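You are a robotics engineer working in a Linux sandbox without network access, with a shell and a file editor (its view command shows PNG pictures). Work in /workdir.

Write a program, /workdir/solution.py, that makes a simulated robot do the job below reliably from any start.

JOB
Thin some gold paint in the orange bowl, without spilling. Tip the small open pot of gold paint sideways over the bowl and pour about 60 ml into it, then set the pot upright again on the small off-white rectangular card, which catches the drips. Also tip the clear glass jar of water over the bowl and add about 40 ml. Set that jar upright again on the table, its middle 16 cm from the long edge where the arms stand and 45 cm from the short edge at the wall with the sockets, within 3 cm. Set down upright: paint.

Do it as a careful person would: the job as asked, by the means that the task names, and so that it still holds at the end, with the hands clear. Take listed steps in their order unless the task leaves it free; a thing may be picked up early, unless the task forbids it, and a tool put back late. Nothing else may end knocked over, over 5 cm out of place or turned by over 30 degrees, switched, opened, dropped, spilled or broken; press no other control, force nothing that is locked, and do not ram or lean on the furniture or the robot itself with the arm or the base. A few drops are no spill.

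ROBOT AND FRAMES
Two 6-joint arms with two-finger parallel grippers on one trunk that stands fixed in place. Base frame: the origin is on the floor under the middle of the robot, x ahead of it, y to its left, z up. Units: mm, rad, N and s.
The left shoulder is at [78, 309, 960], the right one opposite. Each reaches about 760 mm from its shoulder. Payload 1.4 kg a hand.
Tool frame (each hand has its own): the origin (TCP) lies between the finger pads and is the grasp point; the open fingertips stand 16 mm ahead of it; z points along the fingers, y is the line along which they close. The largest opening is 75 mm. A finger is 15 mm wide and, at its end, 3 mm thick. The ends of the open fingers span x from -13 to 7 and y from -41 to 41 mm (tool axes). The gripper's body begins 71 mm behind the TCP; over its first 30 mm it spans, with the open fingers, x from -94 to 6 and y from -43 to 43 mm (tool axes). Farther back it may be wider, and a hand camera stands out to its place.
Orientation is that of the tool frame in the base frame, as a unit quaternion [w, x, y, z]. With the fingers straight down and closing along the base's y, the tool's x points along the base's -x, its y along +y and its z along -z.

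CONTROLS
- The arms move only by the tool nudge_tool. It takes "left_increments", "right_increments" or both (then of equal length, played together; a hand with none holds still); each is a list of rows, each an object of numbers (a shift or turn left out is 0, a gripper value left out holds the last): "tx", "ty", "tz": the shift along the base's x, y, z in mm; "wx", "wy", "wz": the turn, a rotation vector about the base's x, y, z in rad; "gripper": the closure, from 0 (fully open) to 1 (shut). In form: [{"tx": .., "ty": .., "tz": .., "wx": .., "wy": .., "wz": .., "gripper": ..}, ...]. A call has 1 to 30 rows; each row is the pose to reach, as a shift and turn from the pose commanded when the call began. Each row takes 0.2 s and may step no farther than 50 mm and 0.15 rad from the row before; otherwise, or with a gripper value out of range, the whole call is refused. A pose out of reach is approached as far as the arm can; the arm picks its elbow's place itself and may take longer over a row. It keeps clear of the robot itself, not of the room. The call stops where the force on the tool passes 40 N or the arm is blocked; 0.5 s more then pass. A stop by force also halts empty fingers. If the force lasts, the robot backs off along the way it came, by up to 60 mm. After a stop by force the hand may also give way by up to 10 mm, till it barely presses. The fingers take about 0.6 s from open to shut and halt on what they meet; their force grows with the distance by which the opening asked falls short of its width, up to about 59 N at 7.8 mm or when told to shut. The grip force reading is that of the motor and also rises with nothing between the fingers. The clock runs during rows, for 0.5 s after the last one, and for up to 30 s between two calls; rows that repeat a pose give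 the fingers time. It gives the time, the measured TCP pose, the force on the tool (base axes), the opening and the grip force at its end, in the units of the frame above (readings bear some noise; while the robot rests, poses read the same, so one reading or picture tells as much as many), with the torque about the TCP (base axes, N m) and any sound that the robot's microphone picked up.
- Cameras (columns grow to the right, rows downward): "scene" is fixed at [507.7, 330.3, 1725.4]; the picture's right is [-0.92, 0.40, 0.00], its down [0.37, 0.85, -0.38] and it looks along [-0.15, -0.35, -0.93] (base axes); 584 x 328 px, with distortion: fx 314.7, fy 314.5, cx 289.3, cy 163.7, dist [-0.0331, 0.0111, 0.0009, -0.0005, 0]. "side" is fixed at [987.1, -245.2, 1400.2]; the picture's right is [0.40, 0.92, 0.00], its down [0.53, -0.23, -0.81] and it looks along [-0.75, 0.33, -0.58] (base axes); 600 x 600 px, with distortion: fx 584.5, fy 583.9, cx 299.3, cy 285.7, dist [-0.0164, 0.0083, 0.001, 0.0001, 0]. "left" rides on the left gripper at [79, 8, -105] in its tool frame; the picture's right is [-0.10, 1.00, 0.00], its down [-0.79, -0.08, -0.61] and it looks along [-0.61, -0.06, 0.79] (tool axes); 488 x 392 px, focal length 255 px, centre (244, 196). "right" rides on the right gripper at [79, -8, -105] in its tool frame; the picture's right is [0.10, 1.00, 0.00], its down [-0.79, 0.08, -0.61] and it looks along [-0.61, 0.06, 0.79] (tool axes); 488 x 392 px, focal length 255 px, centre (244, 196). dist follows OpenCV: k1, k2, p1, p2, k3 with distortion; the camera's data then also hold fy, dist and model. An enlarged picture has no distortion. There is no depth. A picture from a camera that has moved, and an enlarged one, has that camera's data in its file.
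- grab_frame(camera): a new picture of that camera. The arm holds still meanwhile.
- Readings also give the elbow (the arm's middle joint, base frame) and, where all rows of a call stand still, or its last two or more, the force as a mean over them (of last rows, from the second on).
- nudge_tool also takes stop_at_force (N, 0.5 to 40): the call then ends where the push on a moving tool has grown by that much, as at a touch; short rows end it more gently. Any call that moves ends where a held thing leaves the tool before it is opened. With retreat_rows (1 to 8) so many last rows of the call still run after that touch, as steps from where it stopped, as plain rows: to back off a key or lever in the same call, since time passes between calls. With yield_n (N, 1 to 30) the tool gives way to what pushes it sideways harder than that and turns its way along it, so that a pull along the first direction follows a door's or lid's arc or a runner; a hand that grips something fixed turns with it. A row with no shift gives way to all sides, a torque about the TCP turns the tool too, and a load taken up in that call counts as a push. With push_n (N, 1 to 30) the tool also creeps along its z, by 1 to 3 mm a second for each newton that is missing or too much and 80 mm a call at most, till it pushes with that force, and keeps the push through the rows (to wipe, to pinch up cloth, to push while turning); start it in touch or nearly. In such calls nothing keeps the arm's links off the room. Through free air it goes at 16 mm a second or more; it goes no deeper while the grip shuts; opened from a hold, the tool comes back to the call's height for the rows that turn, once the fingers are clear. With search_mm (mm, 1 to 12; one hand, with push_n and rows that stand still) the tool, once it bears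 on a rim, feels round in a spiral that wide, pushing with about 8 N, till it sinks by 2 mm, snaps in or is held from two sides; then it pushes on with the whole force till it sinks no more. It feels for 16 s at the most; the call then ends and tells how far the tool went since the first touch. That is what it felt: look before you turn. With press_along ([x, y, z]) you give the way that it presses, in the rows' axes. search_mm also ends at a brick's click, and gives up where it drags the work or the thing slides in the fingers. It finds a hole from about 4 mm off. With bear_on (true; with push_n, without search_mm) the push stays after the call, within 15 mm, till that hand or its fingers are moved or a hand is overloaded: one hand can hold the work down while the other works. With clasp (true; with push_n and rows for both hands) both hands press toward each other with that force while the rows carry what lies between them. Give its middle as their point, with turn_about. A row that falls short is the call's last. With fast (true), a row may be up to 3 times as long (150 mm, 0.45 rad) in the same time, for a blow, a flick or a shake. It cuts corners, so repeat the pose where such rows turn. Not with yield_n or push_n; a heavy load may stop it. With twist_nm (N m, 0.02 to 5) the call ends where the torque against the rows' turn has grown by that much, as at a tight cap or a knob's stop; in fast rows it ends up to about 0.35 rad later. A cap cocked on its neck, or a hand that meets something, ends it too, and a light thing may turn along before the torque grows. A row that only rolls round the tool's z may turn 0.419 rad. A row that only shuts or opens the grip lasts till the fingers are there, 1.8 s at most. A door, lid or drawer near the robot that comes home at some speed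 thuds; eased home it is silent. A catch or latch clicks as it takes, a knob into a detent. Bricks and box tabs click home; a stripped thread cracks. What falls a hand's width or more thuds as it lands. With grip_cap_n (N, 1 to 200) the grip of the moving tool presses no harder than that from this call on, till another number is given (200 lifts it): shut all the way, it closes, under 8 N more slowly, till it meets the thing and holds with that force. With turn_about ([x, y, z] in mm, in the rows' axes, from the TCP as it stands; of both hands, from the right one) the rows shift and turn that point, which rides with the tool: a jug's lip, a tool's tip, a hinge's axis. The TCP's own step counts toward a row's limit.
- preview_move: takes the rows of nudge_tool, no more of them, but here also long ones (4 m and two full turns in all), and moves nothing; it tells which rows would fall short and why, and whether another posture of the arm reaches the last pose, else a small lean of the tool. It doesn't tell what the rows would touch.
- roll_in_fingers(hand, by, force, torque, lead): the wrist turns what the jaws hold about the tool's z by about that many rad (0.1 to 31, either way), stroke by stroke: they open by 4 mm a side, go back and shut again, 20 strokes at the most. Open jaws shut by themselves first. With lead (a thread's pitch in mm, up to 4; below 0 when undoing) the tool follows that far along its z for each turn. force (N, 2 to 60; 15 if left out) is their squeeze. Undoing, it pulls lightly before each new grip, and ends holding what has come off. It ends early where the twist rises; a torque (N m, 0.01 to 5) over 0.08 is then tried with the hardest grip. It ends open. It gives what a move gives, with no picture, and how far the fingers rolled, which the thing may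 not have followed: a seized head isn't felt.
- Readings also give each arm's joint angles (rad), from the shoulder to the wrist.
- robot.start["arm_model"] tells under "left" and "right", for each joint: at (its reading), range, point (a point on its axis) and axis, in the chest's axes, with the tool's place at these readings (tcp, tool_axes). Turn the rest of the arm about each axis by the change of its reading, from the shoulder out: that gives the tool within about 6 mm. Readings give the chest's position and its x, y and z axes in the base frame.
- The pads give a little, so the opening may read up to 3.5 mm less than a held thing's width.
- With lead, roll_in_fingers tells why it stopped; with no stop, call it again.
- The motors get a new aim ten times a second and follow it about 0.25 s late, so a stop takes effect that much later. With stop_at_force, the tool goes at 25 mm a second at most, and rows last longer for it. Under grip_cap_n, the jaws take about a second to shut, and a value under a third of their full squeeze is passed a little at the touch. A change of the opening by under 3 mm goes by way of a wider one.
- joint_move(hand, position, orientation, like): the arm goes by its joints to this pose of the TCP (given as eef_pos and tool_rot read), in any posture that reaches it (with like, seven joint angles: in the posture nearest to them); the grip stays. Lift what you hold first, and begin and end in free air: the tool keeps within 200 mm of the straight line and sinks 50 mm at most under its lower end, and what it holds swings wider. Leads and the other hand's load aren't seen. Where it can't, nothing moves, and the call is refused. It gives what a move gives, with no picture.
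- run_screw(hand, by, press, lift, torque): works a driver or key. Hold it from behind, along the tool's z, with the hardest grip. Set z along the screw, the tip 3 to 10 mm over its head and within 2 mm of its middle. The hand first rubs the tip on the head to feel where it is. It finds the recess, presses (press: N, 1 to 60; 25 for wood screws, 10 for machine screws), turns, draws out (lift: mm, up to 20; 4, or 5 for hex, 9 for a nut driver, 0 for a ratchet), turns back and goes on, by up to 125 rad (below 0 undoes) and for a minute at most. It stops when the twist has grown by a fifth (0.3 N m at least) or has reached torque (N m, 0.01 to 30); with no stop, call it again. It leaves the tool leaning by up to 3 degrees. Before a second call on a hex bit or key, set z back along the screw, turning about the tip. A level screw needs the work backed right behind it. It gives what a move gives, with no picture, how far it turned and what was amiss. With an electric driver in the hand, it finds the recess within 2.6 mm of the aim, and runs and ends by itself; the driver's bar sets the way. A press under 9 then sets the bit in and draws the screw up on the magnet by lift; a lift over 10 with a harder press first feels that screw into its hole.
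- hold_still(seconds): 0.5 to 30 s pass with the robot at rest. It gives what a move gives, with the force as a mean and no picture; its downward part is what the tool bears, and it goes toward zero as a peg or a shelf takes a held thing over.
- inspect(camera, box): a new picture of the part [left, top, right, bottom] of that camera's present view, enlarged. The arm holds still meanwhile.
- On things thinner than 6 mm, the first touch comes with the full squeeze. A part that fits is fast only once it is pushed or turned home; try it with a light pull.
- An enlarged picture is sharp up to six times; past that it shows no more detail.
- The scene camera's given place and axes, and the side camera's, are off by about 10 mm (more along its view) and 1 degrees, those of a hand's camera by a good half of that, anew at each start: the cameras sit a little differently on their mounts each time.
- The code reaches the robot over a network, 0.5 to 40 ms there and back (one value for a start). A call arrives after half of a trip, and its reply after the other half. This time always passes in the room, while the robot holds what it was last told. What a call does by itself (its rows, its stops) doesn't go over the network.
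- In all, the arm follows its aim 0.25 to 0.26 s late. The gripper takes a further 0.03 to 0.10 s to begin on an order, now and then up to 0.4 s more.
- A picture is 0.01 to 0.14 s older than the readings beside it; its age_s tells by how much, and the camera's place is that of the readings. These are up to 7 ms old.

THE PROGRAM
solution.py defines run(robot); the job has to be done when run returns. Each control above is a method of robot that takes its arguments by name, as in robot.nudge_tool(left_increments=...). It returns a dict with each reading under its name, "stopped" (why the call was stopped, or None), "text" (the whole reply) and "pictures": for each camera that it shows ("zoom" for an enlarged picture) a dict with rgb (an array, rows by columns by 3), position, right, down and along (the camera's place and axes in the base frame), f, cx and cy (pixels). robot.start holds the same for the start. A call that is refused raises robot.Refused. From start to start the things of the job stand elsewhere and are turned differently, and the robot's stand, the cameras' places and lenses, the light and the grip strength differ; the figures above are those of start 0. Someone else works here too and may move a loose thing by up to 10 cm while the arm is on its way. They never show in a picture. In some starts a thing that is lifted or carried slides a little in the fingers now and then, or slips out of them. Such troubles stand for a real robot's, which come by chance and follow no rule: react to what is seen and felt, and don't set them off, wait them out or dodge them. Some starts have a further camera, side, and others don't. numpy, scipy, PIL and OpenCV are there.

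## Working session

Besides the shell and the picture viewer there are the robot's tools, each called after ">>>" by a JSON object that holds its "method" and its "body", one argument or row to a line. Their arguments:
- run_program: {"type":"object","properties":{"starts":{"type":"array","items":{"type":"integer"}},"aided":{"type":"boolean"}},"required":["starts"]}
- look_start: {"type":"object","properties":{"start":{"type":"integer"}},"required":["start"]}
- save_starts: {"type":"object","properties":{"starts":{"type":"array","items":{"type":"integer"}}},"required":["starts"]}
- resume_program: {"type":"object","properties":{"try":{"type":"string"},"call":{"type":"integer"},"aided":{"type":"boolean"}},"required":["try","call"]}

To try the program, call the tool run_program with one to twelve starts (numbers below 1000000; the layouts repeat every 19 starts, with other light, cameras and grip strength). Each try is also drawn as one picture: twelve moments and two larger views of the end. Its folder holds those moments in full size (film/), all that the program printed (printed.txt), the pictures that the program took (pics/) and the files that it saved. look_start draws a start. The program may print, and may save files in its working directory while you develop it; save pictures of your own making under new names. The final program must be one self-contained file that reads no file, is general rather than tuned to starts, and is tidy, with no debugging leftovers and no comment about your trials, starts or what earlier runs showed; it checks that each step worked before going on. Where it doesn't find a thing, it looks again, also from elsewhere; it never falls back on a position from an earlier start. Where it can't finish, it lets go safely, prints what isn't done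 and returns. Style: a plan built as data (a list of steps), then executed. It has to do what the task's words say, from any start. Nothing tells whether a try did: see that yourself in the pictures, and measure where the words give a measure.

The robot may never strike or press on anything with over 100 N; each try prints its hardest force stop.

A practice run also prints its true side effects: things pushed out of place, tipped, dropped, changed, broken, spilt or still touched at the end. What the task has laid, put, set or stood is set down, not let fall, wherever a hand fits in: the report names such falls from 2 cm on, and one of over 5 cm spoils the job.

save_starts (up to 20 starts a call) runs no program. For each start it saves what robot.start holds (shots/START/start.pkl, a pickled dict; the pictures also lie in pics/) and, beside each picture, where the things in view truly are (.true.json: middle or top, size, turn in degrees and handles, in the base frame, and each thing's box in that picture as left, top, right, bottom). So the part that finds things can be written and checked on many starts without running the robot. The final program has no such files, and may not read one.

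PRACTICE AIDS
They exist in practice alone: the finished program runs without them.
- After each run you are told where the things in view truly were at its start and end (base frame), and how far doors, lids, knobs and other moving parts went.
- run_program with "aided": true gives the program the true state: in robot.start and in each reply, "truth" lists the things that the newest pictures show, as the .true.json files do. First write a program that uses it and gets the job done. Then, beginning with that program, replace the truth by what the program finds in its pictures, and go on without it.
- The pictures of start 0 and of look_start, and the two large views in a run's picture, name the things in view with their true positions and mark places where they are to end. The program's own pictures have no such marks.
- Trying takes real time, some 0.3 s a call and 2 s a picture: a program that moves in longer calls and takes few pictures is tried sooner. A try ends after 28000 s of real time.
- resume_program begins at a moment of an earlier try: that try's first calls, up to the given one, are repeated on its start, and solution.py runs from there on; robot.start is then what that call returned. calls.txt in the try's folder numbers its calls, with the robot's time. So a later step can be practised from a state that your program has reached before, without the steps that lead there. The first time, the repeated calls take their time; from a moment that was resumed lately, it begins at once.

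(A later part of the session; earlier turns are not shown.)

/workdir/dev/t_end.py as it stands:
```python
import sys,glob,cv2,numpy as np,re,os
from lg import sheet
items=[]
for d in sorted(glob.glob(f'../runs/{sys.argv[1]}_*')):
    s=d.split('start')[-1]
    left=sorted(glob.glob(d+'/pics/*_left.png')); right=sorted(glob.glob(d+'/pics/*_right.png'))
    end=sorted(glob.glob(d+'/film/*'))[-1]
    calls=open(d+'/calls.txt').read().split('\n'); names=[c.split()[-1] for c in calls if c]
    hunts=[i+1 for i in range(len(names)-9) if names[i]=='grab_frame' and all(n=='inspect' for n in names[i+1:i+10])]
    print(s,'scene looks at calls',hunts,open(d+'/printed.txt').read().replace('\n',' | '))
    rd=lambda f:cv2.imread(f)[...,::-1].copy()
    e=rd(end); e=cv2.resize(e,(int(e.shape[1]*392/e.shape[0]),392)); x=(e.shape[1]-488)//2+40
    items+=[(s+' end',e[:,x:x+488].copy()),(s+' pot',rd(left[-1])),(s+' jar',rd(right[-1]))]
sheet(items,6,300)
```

View /workdir/m.png

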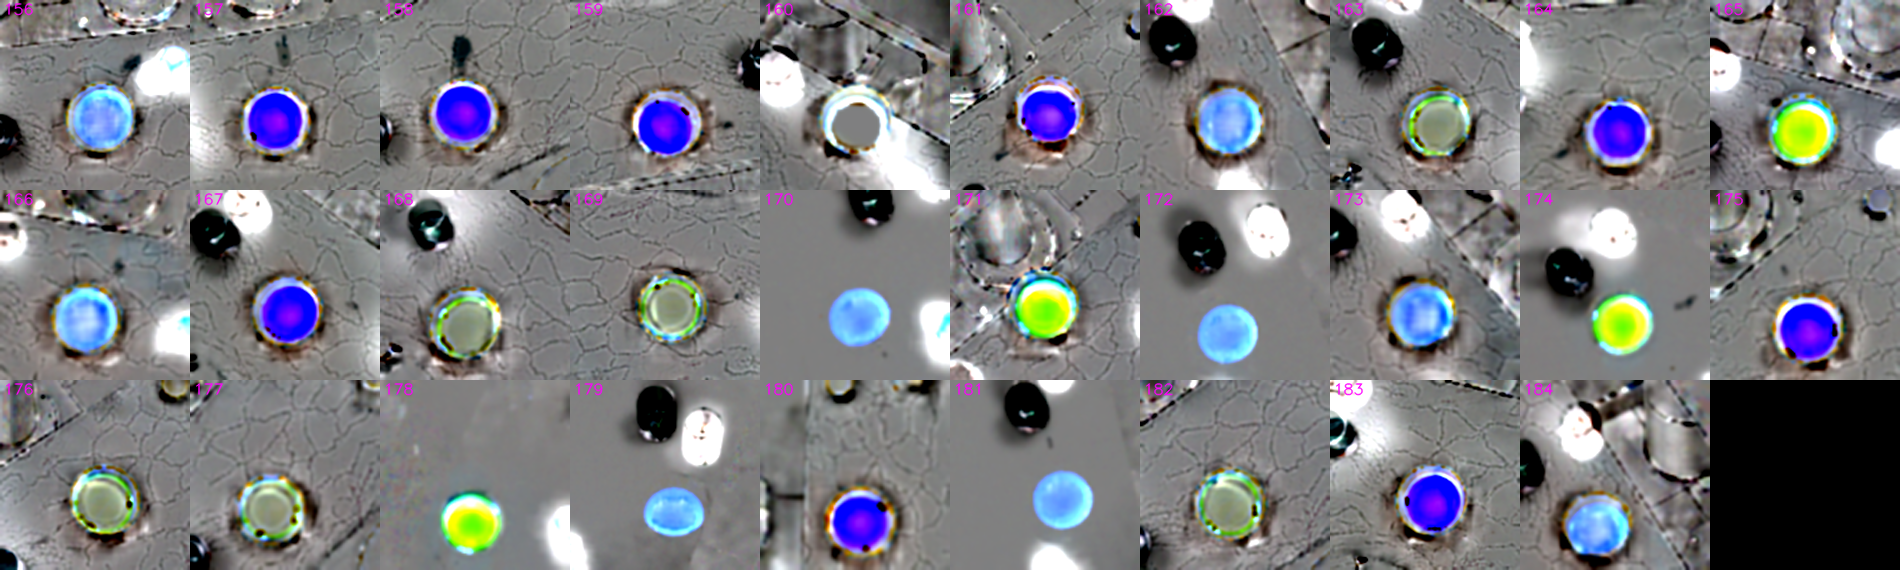

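```bash
cd /workdir; md5sum solution.py dev_bak2/final_v2.py; wc solution.py; cat solution.py | head -400
```

```text
00cfc1fffe00d5a9c4290258251c437b  solution.py
00cfc1fffe00d5a9c4290258251c437b  dev_bak2/final_v2.py
 1436  7816 66820 solution.py
"""Thin the gold paint: pour 60 ml of paint and 40 ml of water into the orange bowl.

The job is the list of steps in PLAN, at the end of this file. The scene camera gives a top view of
the veined table. Each picture from a hand is matched to that view, which calibrates the arms; all
places are given in the frame of that view (mm, rad). A vessel's tilt sets how much it pours, and
the liquid's level is then read to check the amount.
"""
import copy
from typing import Callable, NamedTuple

import cv2
import numpy as np
from scipy.optimize import least_squares
from scipy.spatial.transform import Rotation

TABLE_Z = 750.0
UP = np.array([0.0, 0.0, 1.0])
DEG = np.pi / 180


class Trouble(Exception):
    """A step did not work."""


# ---------------------------------------------------------------- geometry

def rotation(vector):
    return cv2.Rodrigues(np.asarray(vector, float))[0]


def rotation_vector(matrix):
    return Rotation.from_matrix(matrix).as_rotvec()


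def heading(angle):
    return np.array([np.cos(angle), np.sin(angle), 0.0])


def bearing(vector):
    return np.arctan2(vector[1], vector[0])


def at_height(place, height):
    return np.array([place[0], place[1], TABLE_Z + height])


def apart(a, b):
    return np.linalg.norm((a - b)[:2])


def meet_table(eye, rays):
    return eye + rays * (TABLE_Z - eye[2]) / np.minimum(rays[:, 2:], -1e-3)


def vertex(three):
    """Where the parabola through three values peaks, from the middle one."""
    bend = three[0] - 2 * three[1] + three[2]
    return 0.5 * (three[0] - three[2]) / bend if bend < -1e-9 else 0.0


def unit_circle(count):
    angles = np.linspace(0, 2 * np.pi, count, endpoint=False)
    return np.c_[np.cos(angles), np.sin(angles), np.zeros(count)]


class Pose(NamedTuple):
    """A position and a rotation matrix."""
    p: np.ndarray
    R: np.ndarray

    def __matmul__(self, other):
        return Pose(self.p + self.R @ other.p, self.R @ other.R)

    def inverse(self):
        return Pose(-self.R.T @ self.p, self.R.T)

    def apply(self, points):
        return np.asarray(points) @ self.R.T + self.p

    @property
    def tilt(self):
        return np.arccos(min(1.0, self.R[2, 2]))

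    def shifted(self, shift):
        return Pose(self.p + shift, self.R)

    def offset_to(self, other):
        """Shift and turn, in the outer axes, that take this pose to the other."""
        return np.r_[other.p - self.p, rotation_vector(other.R @ self.R.T)]

    def moved(self, offset):
        return Pose(self.p + offset[:3], rotation(offset[3:]) @ self.R)


def hand_axes(azimuth, pitch):
    """Tool axes with the fingers closing level, leaning by pitch from straight down toward azimuth."""
    return rotation(azimuth * UP) @ rotation([0, -pitch, 0]) @ np.diag([-1.0, 1.0, -1.0])


def eased(count):
    """Fractions of a move, row by row, with a soft start and end."""
    return 0.5 - 0.5 * np.cos(np.pi * np.arange(1, count + 1) / count)


# ---------------------------------------------------------------- pictures

class View:
    """A picture with its camera, and a mask of the pixels that are free of the robot's own hand."""

    def __init__(self, picture):
        self.rgb = np.ascontiguousarray(picture["rgb"], np.uint8)
        u, _, vt = np.linalg.svd(np.array([picture["right"], picture["down"], picture["along"]], float).T)
        self.pose = Pose(np.array(picture["position"], float), u @ vt)
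        self.f = picture["f"]
        self.K = np.array([[self.f, 0, picture["cx"] - 0.5],
                           [0, picture.get("fy", self.f), picture["cy"] - 0.5], [0, 0, 1.0]])
        self.dist = np.array(picture.get("dist", np.zeros(5)), float)
        self.size = np.array(self.rgb.shape[1::-1])
        self.free = np.ones(self.rgb.shape[:2], bool)

    def placed(self, pose):
        view = copy.copy(self)
        view.pose = pose
        return view

    def project(self, points):
        """Pixels of the points; those behind the camera land far outside the picture."""
        local = (np.asarray(points, float) - self.pose.p) @ self.pose.R
        depth = np.maximum(local[..., 2], 1e-3)
        x, y = (local[..., 0] / depth).clip(-9, 9), (local[..., 1] / depth).clip(-9, 9)
        if self.dist.any():
            k1, k2, p1, p2, k3 = self.dist
            r2 = np.minimum(x * x + y * y, 3)
            gain = 1 + r2 * (k1 + r2 * (k2 + r2 * k3))
            x, y = (x * gain + 2 * p1 * x * y + p2 * (r2 + 2 * x * x),
                    y * gain + p1 * (r2 + 2 * y * y) + 2 * p2 * x * y)
        return np.stack([self.K[0, 0] * x + self.K[0, 2], self.K[1, 1] * y + self.K[1, 2]], -1)

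    def on_table(self, pixels):
        flat = cv2.undistortPoints(np.asarray(pixels, float).reshape(-1, 1, 2), self.K, self.dist).reshape(-1, 2)
        return meet_table(self.pose.p, np.c_[flat, np.ones(len(flat))] @ self.pose.R.T)

    def sees(self, pixels):
        inside = ((pixels > 2) & (pixels < self.size - 3)).all(-1)
        index = np.where(inside[..., None], pixels, 0).round().astype(int)
        return inside & self.free[index[..., 1], index[..., 0]]


def sample(image, pixels):
    """Bilinear values of the image at an array of pixels of any shape."""
    flat = np.asarray(pixels, np.float32).reshape(-1, 2)
    padded = np.zeros((-(-len(flat) // 1024) * 1024, 2), np.float32)
    padded[:len(flat)] = flat
    values = cv2.remap(image, padded.reshape(-1, 1024, 2), None, cv2.INTER_LINEAR, borderMode=cv2.BORDER_REPLICATE)
    return values.reshape(len(padded), -1)[:len(flat)].reshape(pixels.shape[:-1] + image.shape[2:])


def blur(image, sigma):
    return cv2.GaussianBlur(np.asarray(image, np.float32), (0, 0), sigma)


def plane_grid(corner, shape, height=0.0, step=1.0):
    x, y = np.meshgrid(corner[0] + step * np.arange(shape[0]), corner[1] + step * np.arange(shape[1]), indexing="ij")
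    return np.stack([x, y, np.full_like(x, TABLE_Z + height)], -1)


def veins(rgb, valid):
    """The fine pattern of a surface, without its shading."""
    weight = valid.astype(np.float32)
    grey = np.log(rgb.astype(np.float32).mean(-1) + 12) * weight

    def mean(image, sigma):
        return blur(image, sigma) / np.maximum(blur(weight, sigma), 1e-3)

    detail = (mean(grey, 1.2) - mean(grey, 7)) * weight
    return np.clip(detail / (np.sqrt(mean(detail ** 2, 14)) + 0.02), -2.5, 2.5)


def top_view(whole, parts):
    """One sharp picture of the table, as if taken straight down, from enlarged parts of a whole one."""
    grid = plane_grid(TableMap.CORNER, TableMap.SHAPE)
    coarse = sample(whole.rgb, whole.project(grid)).astype(np.float32)
    total, weights = 0.01 * coarse, np.full(TableMap.SHAPE, 0.01, np.float32)
    for part in parts:
        pixels = part.project(grid)
        weight = np.minimum(pixels, part.size - 1 - pixels).min(-1).clip(0, 25).astype(np.float32)
        if weight.any():
            fine = sample(part.rgb, pixels).astype(np.float32)
            exposure = blur(coarse * weight[..., None], 40) / (blur(fine * weight[..., None], 40) + 1e-3)
            total += weight[..., None] * fine * exposure
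            weights += weight
    eye = whole.pose.p
    cy, cx = eye[:2] - TableMap.CORNER + 0.5
    top = View(dict(rgb=(total / weights[..., None]).clip(0, 255), position=eye, right=[0, 1, 0], down=[1, 0, 0],
                    along=[0, 0, -1], f=eye[2] - TABLE_Z, cx=cx, cy=cy))
    top.free = weights > 1
    return top


class TableMap:
    """A top view of the table at 1 mm a pixel, against which pictures are placed."""

    CORNER, SHAPE = np.array([200.0, -900.0]), (680, 1560)
    PATCH = 16

    def __init__(self, top):
        self.eye = top.pose.p
        pixels = top.project(plane_grid(self.CORNER, self.SHAPE))
        self.known = top.sees(pixels)
        self.pattern = veins(sample(top.rgb, pixels), self.known)

    def _usable(self, view, grid):
        pixels = view.project(grid)
        grain = ((grid - view.pose.p) ** 2).sum(-1) / max(view.pose.p[2] - TABLE_Z, 1) / view.f
        return pixels, view.sees(pixels) & (grain < 3.5)

    def _matches(self, view, reach):
        """Pairs of a place on the table and the pixel that shows it."""
        half, places, spots = self.PATCH, [], []
        known = self.known[::8, ::8]
        rows, columns = np.nonzero(self._usable(view, plane_grid(self.CORNER, known.shape, step=8))[1] & known)
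        if len(rows) < 40:
            return np.zeros((0, 3)), np.zeros((0, 2))
        first = 8 * np.array([rows.min(), columns.min()])
        shape = 8 * np.array([rows.max(), columns.max()]) - first + 1
        pixels, valid = self._usable(view, plane_grid(self.CORNER + first, shape))
        rgb = sample(view.rgb, pixels)
        valid &= rgb.min(-1) > 0.45 * np.percentile(rgb.min(-1)[valid], 75)
        pattern = veins(rgb, valid)
        stride = int(np.clip(np.sqrt(valid.sum() / 300), 8, 24))
        for i in range(half, shape[0] - half, stride):
            for j in range(half, shape[1] - half, stride):
                patch = np.s_[i - half:i + half + 1, j - half:j + half + 1]
                if valid[patch].mean() < 0.85 or pattern[patch].std() < 0.3:
                    continue
                low = np.maximum(first + (i, j) - half - reach, 0)
                high = first + (i, j) + half + reach + 1
                fit = cv2.matchTemplate(self.pattern[low[0]:high[0], low[1]:high[1]], pattern[patch],
                                        cv2.TM_CCOEFF_NORMED)
                _, best, _, (b, a) = cv2.minMaxLoc(fit)
                if best > 0.55 and 0 < a < fit.shape[0] - 1 and 0 < b < fit.shape[1] - 1:
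                    peak = (a + vertex(fit[a - 1:a + 2, b]), b + vertex(fit[a, b - 1:b + 2]))
                    places.append(at_height(self.CORNER + low + peak + half, 0))
                    spots.append(pixels[i, j])
        return np.reshape(places, (-1, 3)), np.reshape(spots, (-1, 2))

    def locate(self, view, rough):
        """The pose from which the picture was taken and its covariance, or None."""
        offset = np.zeros(6)
        for reach, tolerance in ((70, 3.5), (14, 1.8), (5, 1.0))[0 if rough else 1:]:
            current = view.placed(view.pose.moved(offset))
            places, spots = self._matches(current, reach)
            if len(places) < 12:
                return None
            _, agree = cv2.findHomography(current.on_table(spots)[:, :2], places[:, :2], cv2.RANSAC, tolerance,
                                          maxIters=5000)
            if agree is None or agree.sum() < 12:
                return None
            places, spots = places[agree.ravel() > 0], spots[agree.ravel() > 0]

            def misfit(x):
                seen = view.placed(view.pose.moved(x)).on_table(spots)
                return np.r_[(seen - places)[:, :2].ravel(), x[:3] / 30, x[3:] / 0.15]

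            fit = least_squares(misfit, offset, loss="soft_l1", x_scale=[1] * 3 + [0.005] * 3)
            offset = fit.x
        if np.std(fit.fun[:-6]) > 0.7:
            return None
        return view.pose.moved(offset), np.linalg.inv(fit.jac.T @ fit.jac)

    def lean(self, views):
        """The turn of the top view's camera that makes the map agree in shape with these pictures."""
        sets = []
        for view in views:
            found = self.locate(view, rough=True)
            if found is not None:
                view = view.placed(found[0])
                sets.append((view, *self._matches(view, 4)))

        def misfit(x):
            errors = [x[:2] / 0.02]
            for (view, places, spots), offset in zip(sets, x[2:].reshape(-1, 6)):
                rays = (places - self.eye) @ rotation([*x[:2], 0]).T
                seen = view.placed(view.pose.moved(offset)).on_table(spots)
                errors.append((seen - meet_table(self.eye, rays)).ravel())
            return np.concatenate(errors)

        best = least_squares(misfit, np.zeros(2 + 6 * len(sets)), loss="cauchy", f_scale=0.7, x_scale="jac")
        return np.array([0, 0, 0, *best.x[:2], 0])


# ---------------------------------------------------------------- finding things

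class Ring(NamedTuple):
    """A level circle on a thing: an edge, or a stripe of half width band. Only its near arc may show."""
    height: float
    radius: float
    band: float = 0.0
    arc: float = np.pi

    def lines(self, eye):
        angles = bearing(eye) + np.linspace(-self.arc, self.arc, int(13 * self.arc))
        return [np.c_[self.radius * np.cos(angles), self.radius * np.sin(angles), np.full(len(angles), self.height)]]


class Wall(NamedTuple):
    """An upright round wall, which shows as two straight lines."""
    low: float
    high: float
    radius: float
    band: float = 0.0

    def lines(self, eye):
        half = np.arccos(self.radius / max(np.hypot(*eye[:2]), self.radius))
        heights = np.linspace(self.low, self.high, 11)[:, None] * UP
        return [self.radius * heading(bearing(eye) + side * half) + heights for side in (-1, 1)]


class Sheet(NamedTuple):
    """A level rectangle."""
    height: float
    length: float
    width: float
    band: float = 0.0

    def lines(self, eye):
        reach = [self.length / 2, self.width / 2, self.height]
        corners = np.array([[1, 1, 1], [-1, 1, 1], [-1, -1, 1], [1, -1, 1]]) * reach
        return [np.linspace(a, b, 17)[2:-2] for a, b in zip(corners, np.roll(corners, 1, 0))]


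class Hoop(NamedTuple):
    """The thin, round ring near a vessel's top, and the contrast that its edges have in an enlarged picture."""
    height: float
    radius: float
    tube: float
    contrast: float


class Thing(NamedTuple):
    """The size and looks of a thing: its outline, the score that proves it, and the colour inside one of its fills."""
    name: str
    radius: float
    height: float
    parts: tuple
    proof: float
    colour: tuple
    colour_spread: tuple
    fills: tuple
    yaws: tuple = (0.0,)
    hoop: Hoop = None

    def hull(self, margin=0.0):
        rim = (self.radius + margin) * unit_circle(12)
        return np.vstack([rim + height * UP for height in (-margin, self.height / 2, self.height + margin)])


BOWL = Thing("bowl", 59.5, 51, (Ring(51, 58.3),), 0.7, (0.50, 0.60), (0.12, 0.25), (Ring(51, 58.3),))
POT = Thing("paint pot", 30, 86, (Ring(70, 23.3, 1.5), Ring(2.5, 26.3, arc=1.3), Wall(8, 45, 28.2)), 0.46,
            (0.25, 1.05), (0.09, 0.25), (Ring(50, 26.5), Ring(26, 26.5)), hoop=Hoop(70, 23.5, 1.15, 0.135))
JAR = Thing("water jar", 36, 90, (Ring(89, 31.7, 2.2), Ring(0.5, 33, arc=1.3), Ring(2, 31.5, 2.2, arc=1.3),
                                  Wall(30, 70, 35), Wall(6, 28, 32.6)), 0.32,
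            (-0.06, 0.0), (0.03, 0.035), (Ring(41.6, 32.5), Ring(29, 32.5)), hoop=Hoop(89, 31.5, 1.7, 0.012))
CARD = Thing("card", 70, 3, (Sheet(3, 120, 72),), 0.6, (0.05, 0.07), (0.018, 0.03), (Sheet(3, 120, 72),),
             tuple(np.arange(12) * 15 * DEG))
THINGS = (BOWL, POT, JAR, CARD)
BOWL_DEPTHS, BOWL_RADII, BOWL_VOLUMES = (5, 18, 51), (38.5, 44.1, 56), (0, 60, 320)
JAR_BORE = 32.5


class Sighting(NamedTuple):
    """A thing's pose, and how well a picture bears it out."""
    pose: Pose
    score: float


def likeness(view, thing):
    """How near each pixel is to the thing's colour, 0 to 1, with the table taken as grey."""
    shade = blur(np.log(view.rgb + 12.0), 1.0)
    chroma = shade[..., :2] - shade[..., 1:]
    light = np.where(view.free, view.rgb.min(-1), 0)
    chroma -= np.median(chroma[light >= np.percentile(light[view.free], 65)], 0)
    return np.exp(-0.5 * (((chroma - thing.colour) / thing.colour_spread) ** 2).sum(-1)).astype(np.float32)


def outline(parts, pose, eye):
    """The short pieces of line that the parts show to the eye: their middles, spans and bands."""
    pieces = []
    for part in parts:
        for line in part.lines(pose.inverse().apply(eye)):
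            line = pose.apply(line)
            pieces.append(np.c_[(line[1:] + line[:-1]) / 2, line[1:] - line[:-1], np.full(len(line) - 1, part.band)])
    pieces = np.vstack(pieces)
    return pieces[:, :3], pieces[:, 3:6], pieces[:, 6]


def outline_scores(view, parts, pose, offsets, softness):
    """How well the picture shows the parts, up to 1, for each offset from the pose. Both its directions must agree."""
    middles, spans, bands = outline(parts, pose, view.pose.p)
    scale = view.f / np.linalg.norm(middles - view.pose.p, axis=-1)
```

```bash
cd /workdir; python3 t_end.py 042; ls -la m.png
```

```text
-rw-r--r-- 1 agent agent 1716858 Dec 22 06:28 m.png
python3.13: can't open file '/workdir/t_end.py': [Errno 2] No such file or directory
```

View /workdir/m.png

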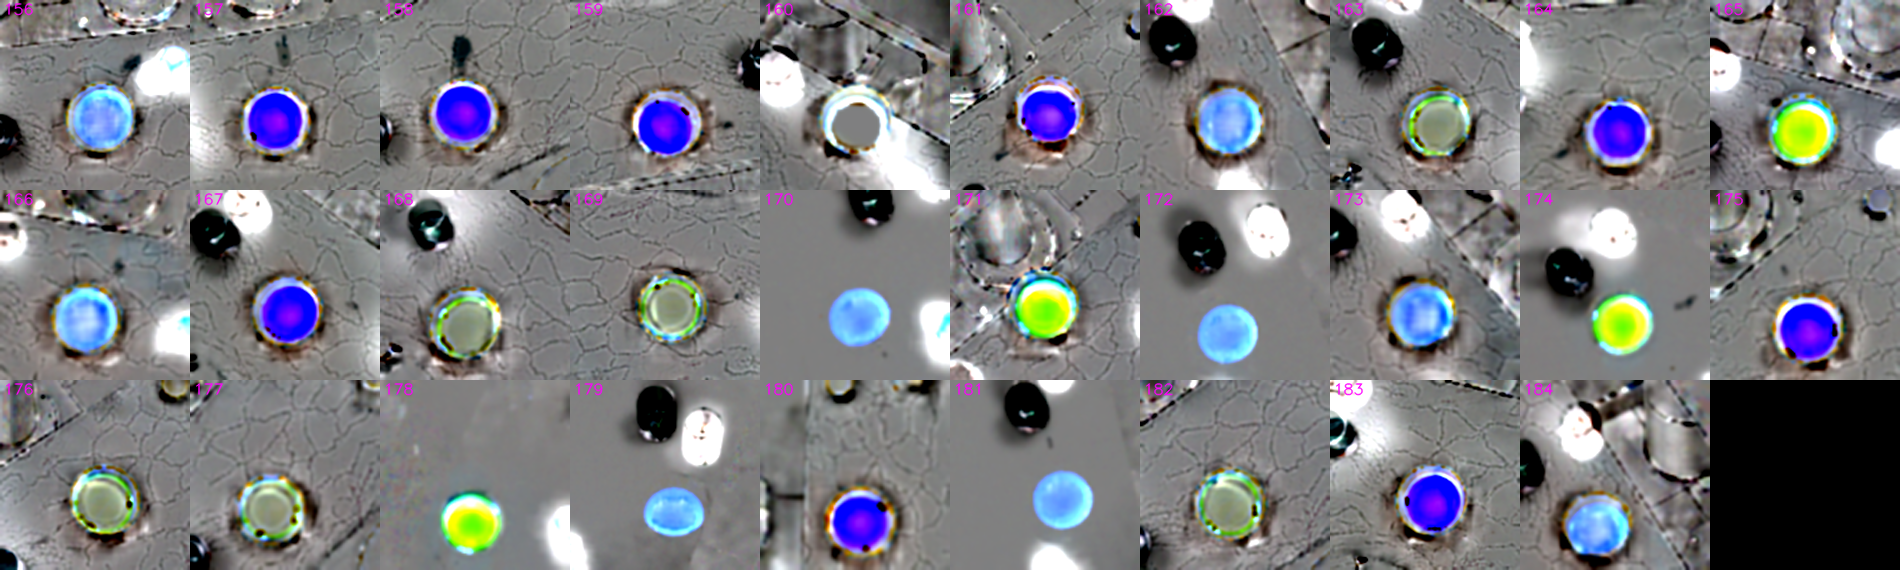

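```bash
cd /workdir; ls; ls dev | head -100; cat dev/t_end.py
```

```text
dev
dev_bak1
dev_bak2
m.png
m1.png
m_obj.png
m_p.png
m_scene0.png
m_scene1.png
m_scene2.png
m_scene3.png
m_w.png
pics
runs
shots
solution.py
start0
bot.py
cam.py
cases.py
core.py
d_log.py
e1.py
e2.py
e3.py
e4.py
e5.py
e6.py
e7.py
e8.py
ed.py
kin.py
lg.py
log.txt
mk.sh
mk_held.py
mk_tops.py
mont.py
p1_geometry.py
p2_find.py
p3_arm.py
p4_room.py
p5_job.py
probe_rows.pkl
reg.py
res.sh
slides.py
t_18.py
t_a.py
t_app.py
t_app2.py
t_aside.py
t_b5.py
t_b6.py
t_bench.py
t_bowls.py
t_close.py
t_col.py
t_e2.py
t_edge.py
t_end.py
t_fg.py
t_fit.py
t_g.py
t_glimpse.py
t_hand.py
t_hoop.py
t_hoop10.py
t_hoop11.py
t_hoop2.py
t_hoop3.py
t_hoop4.py
t_hoop5.py
t_hoop6.py
t_hoop7.py
t_hoop8.py
t_hoop9.py
t_hough.py
t_jl.py
t_late.py
t_lens.py
t_lev.py
t_level.py
t_met.py
t_met2.py
t_met3.py
t_mix.py
t_model.py
t_pc.py
t_pl.py
t_pl2.py
t_plan.py
t_probe.py
t_probe2.py
t_pud.py
t_pud2.py
t_pv.py
t_reg.py
t_res.py
t_rim.py
t_scene.py
t_sl.py
t_slide.py
t_slide0.py
t_slide1.py
t_slide2.py
t_slide3.py
t_st2.py
t_st3.py
t_stance.py
t_there.py
t_there2.py
t_tips.py
t_un.py
t_v.py
t_vol.py
t_vol2.py
import sys,glob,cv2,numpy as np,re,os
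from lg import sheet
items=[]
for d in sorted(glob.glob(f'../runs/{sys.argv[1]}_*')):
    s=d.split('start')[-1]
    left=sorted(glob.glob(d+'/pics/*_left.png')); right=sorted(glob.glob(d+'/pics/*_right.png'))
    end=sorted(glob.glob(d+'/film/*'))[-1]
    calls=open(d+'/calls.txt').read().split('\n'); names=[c.split()[-1] for c in calls if c]
    hunts=[i+1 for i in range(len(names)-9) if names[i]=='grab_frame' and all(n=='inspect' for n in names[i+1:i+10])]
    print(s,'scene looks at calls',hunts,open(d+'/printed.txt').read().replace('\n',' | '))
    rd=lambda f:cv2.imread(f)[...,::-1].copy()
    e=rd(end); e=cv2.resize(e,(int(e.shape[1]*392/e.shape[0]),392)); x=(e.shape[1]-488)//2+40
    items+=[(s+' end',e[:,x:x+488].copy()),(s+' pot',rd(left[-1])),(s+' jar',rd(right[-1]))]
sheet(items,6,300)
```

```bash
cd /workdir; sed -n 400,900p solution.py
```

```text
    scale = view.f / np.linalg.norm(middles - view.pose.p, axis=-1)
    shade = blur(np.log(view.rgb + 12.0), max(0.6, 0.7 * softness * scale.mean()))
    along = view.project(middles + spans / 2) - view.project(middles - spans / 2)
    lengths = np.linalg.norm(along, axis=-1) + 1e-6
    shares = along ** 2 / lengths[:, None]
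    along *= (np.maximum(1.0, scale * np.maximum(1.6 * bands, softness)) / lengths)[:, None]
    across = along[:, ::-1] * [1, -1]
    turns = Rotation.from_rotvec(offsets[:, 3:]).as_matrix()
    pivot = middles.mean(0)
    pixels = view.project((middles - pivot) @ turns.transpose(0, 2, 1) + pivot + offsets[:, None, :3])
    middle, left, right, ahead, behind = (sample(shade, pixels + step) for step in (0, across, -across, along, -along))
    edge, slope, stripe, bump = ((change ** 2).sum(-1) for change in (
        left - right, ahead - behind, 2 * middle - left - right, 2 * middle - ahead - behind))
    wanted, other = np.where(bands > 0, stripe, edge), np.where(bands > 0, bump + 0.3 * edge, slope)
    shown = view.sees(pixels)
    scores = (shown * (wanted - other) / (wanted + other + 0.03 ** 2)) @ shares
    return np.sort(scores / np.maximum(shown @ shares, 0.45 * shares.sum(0)), 1) @ [0.75, 0.25]


def fit(view, parts, pose, freedoms, reach):
    """The pose that best explains the picture, within reach along the freedoms; in doubt, the nearer one."""
    best = np.zeros(len(freedoms))
    for step, count in ((1.5, int(reach / 1.5)), (0.6, 3), (0.2, 3)):
        grid = best + step * np.mgrid[(slice(-count, count + 1),) * len(freedoms)].reshape(len(freedoms), -1).T
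        scores = outline_scores(view, parts, pose, grid @ freedoms, max(0.7 * step, 0.5))
        index = np.argmax(scores - 0.003 * np.linalg.norm(grid, axis=1))
        best = grid[index]
    pivot = Pose(outline(parts, pose, view.pose.p)[0].mean(0), pose.R)
    return Sighting(pivot.moved(best @ freedoms) @ pivot.inverse() @ pose, scores[index])


def on_table(thing):
    """The freedoms of a thing that stands on the table."""
    return np.diag([1, 1, 0, 0, 0, 0.02])[[0, 1, 5] if len(thing.yaws) > 1 else [0, 1]]


def colour_scores(view, like, fill, centres, yaw):
    """How much more of the colour there is inside the fill than around it, at each centre."""
    rim = np.vstack(fill.lines(np.ones(3)))[::2] @ rotation(yaw * UP).T
    shares = []
    for size in (0.8, 1.35):
        pixels = view.project(centres[:, None] + rim * [size, size, 1])
        shown = view.sees(pixels)
        shares.append((sample(like, pixels) * shown).sum(1) / np.maximum(shown.sum(1), 0.5 * len(rim)))
    return shares[0] - shares[1]


def search(view, thing, centres):
    """The likeliest pose of the thing, standing near one of the centres, or None."""
    like = likeness(view, thing)
    centres = centres[sample(blur(like, 8), view.project(centres + thing.fills[0].height * UP)) > 0.03]
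    if not len(centres):
        return None
    scores = np.max([[colour_scores(view, like, fill, centres, yaw) for yaw in thing.yaws] for fill in thing.fills], 0)
    best, found = 0.14, None
    for _ in range(4):
        turn, index = np.unravel_index(scores.argmax(), scores.shape)
        if scores[turn, index] < 0.1:
            break
        sighting = fit(view, thing.parts, Pose(centres[index], rotation(thing.yaws[turn] * UP)), on_table(thing), 12)
        if sighting.score > thing.proof and sighting.score * scores[turn, index] > best:
            best, found = sighting.score * scores[turn, index], sighting.pose
        scores[:, np.linalg.norm(centres - centres[index], axis=1) < 30] = 0
    return found


def slide(view, hoop, held, pads):
    """The pose of a held vessel that may have slid down and turned about the pads, from the edges of its hoop."""
    drops, turns = np.mgrid[-3:40:0.2, -2:13:0.5].reshape(2, -1)
    axes = Rotation.from_rotvec(np.outer(turns * DEG, [0, -1, 0])).as_matrix()
    shifts = pads - axes @ pads - drops[:, None] * UP
    around = np.array([point for point in unit_circle(44) if abs(point[0]) > 0.3])
    core = hoop.radius * around + hoop.height * UP
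    aside = np.cross(np.cross(UP, around), core - held.inverse().apply(view.pose.p))
    aside *= hoop.tube / np.linalg.norm(aside, axis=1, keepdims=True)
    down, across = np.linalg.norm(np.gradient(blur(np.log(view.rgb + 12.0), 1.0), axis=(0, 1)), axis=-1)
    steps = np.maximum(down - 0.7 * across, 0)
    inner, outer = (sample(steps, view.project(held.apply(edge @ axes.transpose(0, 2, 1) + shifts[:, None])))
                    for edge in (core - aside, core + aside))
    scores = np.sqrt(inner / (inner + hoop.contrast) * outer / (outer + hoop.contrast)).mean(1)
    best = np.argmax(scores - 0.004 * np.hypot(drops, turns))
    return held @ Pose(shifts[best], axes[best])


def bowl_content(view, bowl):
    """The millilitres in the bowl, from where the orange of its far wall meets the liquid."""
    heights = np.arange(7, 42, 0.25)
    radii = np.interp(heights, BOWL_DEPTHS, BOWL_RADII)
    around = np.array([heading(bearing(bowl.p - view.pose.p) + turn) for turn in np.linspace(-50, 50, 41) * DEG])
    pixels = view.project(bowl.p + radii[:, None, None] * around + heights[:, None, None] * UP)
    shade, shown = np.log(sample(view.rgb, pixels) + 6.0), view.sees(pixels)
    redness = np.ma.array(shade[..., 0] - shade[..., 1], mask=~shown)
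    rises = redness[10:] - redness[:-10]
    steps = np.convolve(np.ma.median(rises, axis=1).filled(0) * (rises.count(1) > 9), np.ones(7) / 7, "same")
    return np.interp(heights[steps.argmax() + 5], BOWL_DEPTHS, BOWL_VOLUMES) if steps.max() > 0.06 else 0.0


def jar_content(view, held):
    """The millilitres in the upright jar, from the line that the water draws on its wall."""
    heights = np.arange(18, 48, 0.25)
    around = unit_circle(72)
    nearness = around @ heading(bearing(view.pose.p - held.p))
    around, outward = around[abs(nearness) > 0.5], -np.sign(nearness[abs(nearness) > 0.5, None]) * [0, 1.5]
    pixels = view.project(held.apply(heights[:, None] * UP)[:, None] + JAR_BORE * around)
    shade = blur(np.log(view.rgb + 12.0), 0.6)
    inside, outside = sample(shade, pixels - outward), sample(shade, pixels + outward)
    step = np.linalg.norm(inside - outside, axis=-1)
    clutter = np.linalg.norm(inside - np.median(inside, 1, keepdims=True), axis=-1)
    return np.pi * JAR_BORE ** 2 * heights[(step / (step + 2 * clutter + 0.03)).mean(1).argmax()] / 1000


class Edge(NamedTuple):
    """An edge of the table: a point on it, and the direction from it onto the table."""
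    point: np.ndarray
    inward: np.ndarray


def table_edge(view, near, inward, reach, length, turns):
    """The straight line at which the table's veins end, within reach of a point, or None."""
    shade = blur(np.log(view.rgb.mean(-1) + 12), 1.0)
    depths, strip = np.arange(-reach, reach), 30
    best, edge = 0.22, None
    for turn in turns:
        normal = rotation(turn * UP) @ inward
        along = np.arange(-length / 2, length / 2, 2)[:, None] * np.cross(UP, normal)
        pixels = view.project(near + depths[:, None, None] * normal + along)
        grey, shown = sample(shade, pixels), view.sees(pixels)
        count = np.where(shown.mean(1) > 0.3, shown.sum(1), np.nan)
        veined = ((cv2.morphologyEx(grey, cv2.MORPH_BLACKHAT, np.ones((1, 7))) > 0.07) * shown).sum(1) / count
        step = np.abs(cv2.blur(np.roll(grey, 2, 0) - np.roll(grey, -2, 0), (15, 1)))
        straight = (step / (step + 0.05) * shown).sum(1) / count
        means = np.convolve(veined, np.ones(strip) / strip, "valid")
        inner, outer = means[strip:-1], means[:-strip - 1]
        scores = np.nan_to_num(straight[strip:-strip] * inner / (inner + outer + 0.05))
        if scores.max() > best:
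            best, edge = scores.max(), Edge(near + depths[scores.argmax() + strip] * normal, normal)
    return edge


# ---------------------------------------------------------------- the arms

class Chain:
    """The kinematics of one arm's six moving joints, in the base frame."""

    JOINTS = [0, 1, 3, 4, 5, 6]
    STIFFNESS = np.array([80e3, 80e3, 80e3, 20e3, 20e3, 20e3])

    def __init__(self, start, side):
        model = start["arm_model"][side]
        chest = Pose(np.array(start["chest position"]), np.array(start["chest axes"]).T)
        self.home = np.array(model["at"])[self.JOINTS]
        self.low, self.high = np.array(model["range"])[self.JOINTS].T
        self.points = chest.apply(np.array(model["point"])[self.JOINTS])
        axes = np.array(model["axis"])[self.JOINTS] @ chest.R.T
        self.axes = axes / np.linalg.norm(axes, axis=1)[:, None]
        tool_axes = Rotation.from_matrix(np.array(model["tool_axes"]).T).as_matrix()
        self.tool = chest @ Pose(np.array(model["tcp"]), tool_axes)

    def _walk(self, joints):
        link, points, axes = Pose(np.zeros(3), np.eye(3)), [], []
        for point, axis, angle in zip(self.points, self.axes, joints - self.home):
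            points.append(link.apply(point))
            axes.append(link.R @ axis)
            turn = rotation(axis * angle)
            link = link @ Pose(point - turn @ point, turn)
        return link @ self.tool, np.array(points), np.array(axes)

    def forward(self, joints):
        return self._walk(joints)[0]

    def inverse(self, pose, joints):
        """The joint angles for the pose that are nearest to the given ones, or None."""
        weights = np.array([1, 1, 1, 200, 200, 200.0])
        for _ in range(30):
            now, points, axes = self._walk(joints)
            error = now.offset_to(pose) * weights
            if np.linalg.norm(error) < 0.1:
                return joints
            jacobian = np.c_[np.cross(axes, now.p - points), axes].T * weights[:, None]
            step = np.linalg.solve(jacobian.T @ jacobian + 25 * np.eye(6), jacobian.T @ error)
            joints = np.clip(joints + step * min(1, 0.5 / np.abs(step).max()), self.low, self.high)
        return None

    def sag(self, joints, weight):
        """How far the soft joints give under a weight in the hand."""
        pose, points, axes = self._walk(joints)
        return -weight * np.cross(axes, pose.p - points)[:, 2] / self.STIFFNESS

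    def margin(self, joints):
        """How far the joints are from their ends, at the least."""
        return np.minimum(joints - self.low, self.high - joints).min()


class Calibration:
    """A Kalman filter for the map's place and scale, the joints' offsets and the cameras' mounts."""

    PIVOT = np.array([450.0, 0.0, TABLE_Z])
    JOINTS = {"left": slice(7, 13), "right": slice(19, 25)}
    MOUNT = {"left": slice(13, 19), "right": slice(25, 31)}

    def __init__(self):
        arm = [0.025, 0.012, 0.015, 0.045, 0.04, 0.04] + [5.0, 4.0, 8.0] + [0.007] * 3
        self.spread = np.array([20, 20, 1.5, 0.004, 0.006, 0.02, 0.012] + 2 * arm)
        self.state = np.zeros(len(self.spread))
        self.covariance = np.diag(self.spread ** 2)

    @property
    def scale(self):
        return 1 + self.state[6]

    def to_map(self, pose, state):
        turn = rotation(state[3:6])
        return Pose(self.PIVOT + state[:3] + (1 + state[6]) * turn @ (pose.p - self.PIVOT), turn @ pose.R)

    def to_base(self, pose):
        turn = rotation(self.state[3:6]).T
        return Pose(self.PIVOT + turn @ (pose.p - self.PIVOT - self.state[:3]) / self.scale, turn @ pose.R)

    def loosen(self, side, angle):
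        """Allow for an arm's offsets to have changed, as they do with posture and load."""
        index = np.arange(len(self.state))[self.JOINTS[side]]
        self.covariance[index, index] += angle ** 2

    def absorb(self, misfit, noise):
        """Take in a measurement, given by its misfit for a state; refuse one that is far off."""
        base = misfit(self.state)
        slope = np.array([(misfit(self.state + step) - base) / step.sum() for step in np.diag(self.spread / 100)]).T
        spread = slope @ self.covariance @ slope.T + noise
        if base @ np.linalg.solve(spread, base) > 80:
            return False
        gain = self.covariance @ slope.T @ np.linalg.inv(spread)
        self.state = self.state - gain @ base
        self.covariance = self.covariance - gain @ spread @ gain.T
        return True


class Load(NamedTuple):
    """A thing in the hand, with its pose in the tool's frame."""
    thing: Thing
    pose: Pose


class Arm:
    """One arm with its camera, moved by poses in the map's frame."""

    FINGERTIPS = np.array([[5.5, -39.1, 16.0], [5.5, 39.1, 16.0]])
    FINGER = np.array([[7, -1, 19], [7, 6, 19], [-12, -1, 17], [7, 35, -58], [7, 35, -80], [-55, -2, -60.0]])
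    RAIL = np.array([[7, -75, -59], [7, 75, -59], [20, -75, -100], [20, 75, -100.0]])
    ROW_TIME, ROW_SHIFT, ROW_TURN, ROW_BEND = 0.2, 47.0, 0.135, 0.12

    def __init__(self, robot, side, calibration):
        self.robot, self.side, self.calibration = robot, side, calibration
        self.chain = Chain(robot.start, side)
        self.foot = at_height(self.chain.points[0], 0)
        self.reply = robot.start
        self.aim = self._read_pose()
        self.target = self.joints
        self.trim = np.zeros(6)
        self.weight = 0.0
        self.load = None
        self.first_view = View(robot.start["pictures"][side])
        self.lens = self.aim.inverse() @ self.first_view.pose
        self.backdrop = self.first_view.rgb.max(-1)
        self.placed_views = 0
        self.knows_fingertips = False

    def read(self, name):
        return self.reply[f"{self.side}_{name}"]

    def _read_pose(self):
        w, x, y, z = self.read("tool_rot")
        return Pose(np.array(self.read("eef_pos")), Rotation.from_quat([x, y, z, w]).as_matrix())

    @property
    def joints(self):
        return np.array(self.read("joint angles"))[Chain.JOINTS]

    @property
    def joint_offsets(self):
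        return self.calibration.state[Calibration.JOINTS[self.side]]

    def _true(self, pose, state):
        """Where on the map a pose that is read at the hand truly lies, by this state of the calibration."""
        bent = self.chain.forward(self.joints + state[Calibration.JOINTS[self.side]])
        return self.calibration.to_map(bent @ self.chain.forward(self.joints).inverse() @ pose, state)

    def _mount_error(self, state):
        error = state[Calibration.MOUNT[self.side]]
        return Pose(error[:3], rotation(error[3:]))

    @property
    def pose(self):
        return self._true(self._read_pose(), self.calibration.state)

    @property
    def mount(self):
        return self.lens @ self._mount_error(self.calibration.state)

    @property
    def held(self):
        return self.pose @ self.load.pose

    def holding(self, pose):
        """The tool's pose that puts the held thing at this pose."""
        return pose @ self.load.pose.inverse()

    def grips(self, thing):
        return abs(self.read("finger_gap") - 2 * thing.radius + 2) < 6 and self.read("grasp_force") > 15

    def solve(self, poses):
        """The joint readings that go with a run of poses, or None if one is out of reach."""
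        joints, path = self.joints + self.joint_offsets, []
        for pose in poses:
            joints = self.chain.inverse(self.calibration.to_base(pose), joints)
            if joints is None:
                return None
            path.append(joints - self.joint_offsets)
        return path

    def _aim(self, joints, weight):
        return self.chain.forward(joints + self.trim - self.chain.sag(joints, weight))

    def _nudge(self, aims, **extra):
        names = ("tx", "ty", "tz", "wx", "wy", "wz")
        rows = [dict(zip(names, map(float, self.aim.offset_to(aim))), **extra) for aim in aims]
        self.reply = self.robot.nudge_tool(**{f"{self.side}_increments": rows})
        self.aim = aims[-1]
        if "commanded pose is now the measured one" in self.reply["text"]:
            self.aim = self._read_pose()
        if self.reply["stopped"] or "out of reach" in self.reply["text"]:
            self.target = self.joints
            raise Trouble(f"the {self.side} arm stopped short: {self.reply['stopped'] or 'out of reach'}")

    def follow_joints(self, path, weight=None):
        """Run through joint readings, one a row, while the weight allowed for passes to a new one."""
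        weights = np.linspace(self.weight, self.weight if weight is None else weight, len(path) + 1)[1:]
        bends = np.abs(np.diff([self.target, *path], axis=0))[:, :3].max(1)
        aims = [self.aim]
        for joints, borne, bend in zip(path, weights, bends):
            last, step = aims[-1], aims[-1].offset_to(self._aim(joints, borne))
            shift, turn = np.linalg.norm(step.reshape(2, 3), axis=1)
            count = 1 + int(max(shift / self.ROW_SHIFT, turn / self.ROW_TURN, bend / self.ROW_BEND))
            aims += [last.moved(step * (row + 1) / count) for row in range(count)]
        self.target, self.weight = path[-1], weights[-1]
        for first in range(1, len(aims), 30):
            self._nudge(aims[first:first + 30])

    def follow(self, poses, weight=None):
        path = self.solve(poses)
        if path is None:
            raise Trouble(f"the {self.side} arm cannot reach a pose")
        self.follow_joints(path + path[-1:], weight)

    def between(self, start, goal, speed=130.0, spin=0.4):
        """Rows from one pose to another, swinging about the arm's foot."""
        swing = bearing(goal.p - self.foot) - bearing(start.p - self.foot)

        def swung(pose, angle):
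            turn = rotation(angle * UP)
            return Pose(self.foot + turn @ (pose.p - self.foot), turn @ pose.R)

        def at(part):
            return swung(start.moved(offset * part), swing * part)

        offset = start.offset_to(swung(goal, -swing))
        paces = 20 * np.array([at(part).offset_to(at(part + 0.05)) for part in (0, 0.5, 0.95)])
        seconds = (np.linalg.norm(paces.reshape(-1, 2, 3), axis=2) / (speed, spin)).max()
        return [at(part) for part in eased(max(2, int(np.ceil(seconds / self.ROW_TIME))))]

    def go(self, goal, speed=130.0):
        self.follow(self.between(self.pose, goal, speed))

    def make_up_lag(self, share):
        """Lead the coming moves by a share of what the joints lag behind now."""
        self.trim = np.clip(self.trim + share * (self.target - self.joints), -2.5 * DEG, 2.5 * DEG)

    def bear(self, weight):
        """Stay in place, allowing for this weight in the hand from now on."""
        self.follow_joints([self.target] * 4, weight)

    def grip(self, closure):
        self._nudge([self.aim] * 3, gripper=closure)

    def wait(self, seconds):
        self.reply = self.robot.hold_still(seconds=seconds)

    def _hidden(self, hulls):
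        """The pixels that these hulls, given in the tool's frame, cover in the hand's picture."""
        view = self.first_view.placed(self.mount)
        hidden = np.zeros(view.free.shape, np.uint8)
        for hull in hulls:
            cv2.fillConvexPoly(hidden, cv2.convexHull(view.project(hull).round().astype(np.int32)), 1)
        return hidden > 0

    def past_load(self, view):
        """The view without what the held thing hides."""
        if self.load is None:
            return view
        view = view.placed(view.pose)
        view.free = view.free & ~self._hidden([self.load.pose.apply(self.load.thing.hull(2))])
        return view

    def look(self, table):
        """A picture from the hand, placed on the map; it also refines the calibration."""
        raw = View(self.robot.grab_frame(camera=self.side)["pictures"][self.side])
        if not self.knows_fingertips and self.read("finger_gap") > 74:
            self.backdrop = np.maximum(self.backdrop, raw.rgb.max(-1))
            self.knows_fingertips = self.placed_views > 0 and self._find_fingertips()
        finger = self.FINGER + [0, self.read("finger_gap") / 2, 0]
        raw.free = ~self._hidden([finger, finger * [1, -1, 1], self.RAIL])

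        def expected(state):
            return self._true(raw.pose @ self._mount_error(state), state)

        self.calibration.loosen(self.side, 0.1 * DEG)
        for rough in (False, True)[self.placed_views < 2:]:
            found = table.locate(self.past_load(raw).placed(expected(self.calibration.state)), rough)
            if found is not None:
                pose, covariance = found
                noise = 2 * covariance + np.diag([0.6] * 3 + [0.15 * DEG] * 3) ** 2
                if self.calibration.absorb(lambda state: expected(state).offset_to(pose), noise):
                    self.placed_views += 1
                    break
        return raw.placed(expected(self.calibration.state))

    def look_at_load(self):
        """Take in how the held vessel sits between the fingers now."""
        vessel, pose = self.load
        middle = self.first_view.placed(self.mount).project(pose.apply((vessel.hoop.height - 14) * UP))
        box = np.r_[middle - (87, 70), middle + (87, 70)].astype(int).tolist()
        close = View(self.robot.inspect(camera=self.side, box=box)["pictures"]["zoom"]).placed(self.mount)
        self.load = Load(vessel, slide(close, vessel.hoop, pose, pose.inverse().p))

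    def _find_fingertips(self):
        """Fix the camera's mount from where the open fingertips show."""

        def expected(state):
            return self.first_view.placed(self.lens @ self._mount_error(state)).project(self.FINGERTIPS)

        tips = [fingertip(self.backdrop, guess) for guess in expected(self.calibration.state)]
        if any(tip is None for tip in tips):
            return False
        return self.calibration.absorb(lambda state: (expected(state) - tips).ravel(), np.diag([0.7, 1.2] * 2) ** 2)


def fingertip(brightness, guess):
    """The topmost pixel of the dark finger near the guess, or None."""
    u, v = guess.round().astype(int)
    window = brightness[v - 26:v + 38, u - 30:u + 30].astype(np.float32)
    dark, light = np.percentile(window[-8:], 15), np.median(window[:15])
    _, labels = cv2.connectedComponents((window < (dark + light) / 2).astype(np.uint8), connectivity=4)
    if light < 2 * dark or not labels[-1].any():
        return None
    rows, columns = np.nonzero(labels == np.bincount(labels[-1][labels[-1] > 0]).argmax())
    top = rows < rows.min() + 5
    if rows.min() == 0 or top.sum() > 40:
        return None
    return np.array([columns[top].mean() + u - 30, rows.min() + v - 26.5])


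# ---------------------------------------------------------------- choosing poses

GRASP = Pose(44 * UP, hand_axes(0, 48 * DEG))
CARRY_HEIGHT = 80.0
LOOK_TILT, BRINK_TILT = 45 * DEG, 52 * DEG


def standing(place, azimuth, height=0.0):
    """The pose of an upright vessel, turned to the azimuth from which the hand takes it."""
    return Pose(at_height(place, height), rotation(azimuth * UP))


def backed(pose, distance):
    """The tool's pose drawn back along its fingers."""
    return pose.shifted(-distance * pose.R[:, 2])


class Room:
    """What is known of the table and the things on it, and how much room they leave a hand."""

    # Balls that cover the hand, each a centre in the tool's frame and a radius; the last one is the camera.
    HAND = np.array([[0, 39, 14, 8], [-8, 42, -15, 14], [-15, 47, -40, 20], [-15, 55, -65, 22], [-60, 50, -66, 18]])
    HAND = np.vstack([HAND, HAND * [1, -1, 1, 1],
                      [[-44, 0, -85, 45], [-44, 0, -130, 42], [-44, 0, -185, 48], [84, 0, -112, 27]]])
    CAMERA = HAND[-1, :3]
    # The beam that carries the arms: x and z of its upper front edge, and the room that the camera needs there.
    BEAM_EDGE, BEAM_ROOM, SHOULDER_ROOM = np.array([135.0, 860.0]), 52.0, 95.0

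    def __init__(self):
        self.places = {}
        self.front = None
        self.wall = None

    def spots(self, near=None, reach=0.0):
        """Places where a thing may stand, all or those within reach of a place."""
        spots = plane_grid(TableMap.CORNER, np.array(TableMap.SHAPE) // 4, step=4).reshape(-1, 3)
        depth = (spots - self.front.point) @ self.front.inward
        spots = spots[(depth > 5) & (depth < 400)]
        return spots if near is None else spots[np.linalg.norm(spots - at_height(near, 0), axis=1) < reach]

    @staticmethod
```

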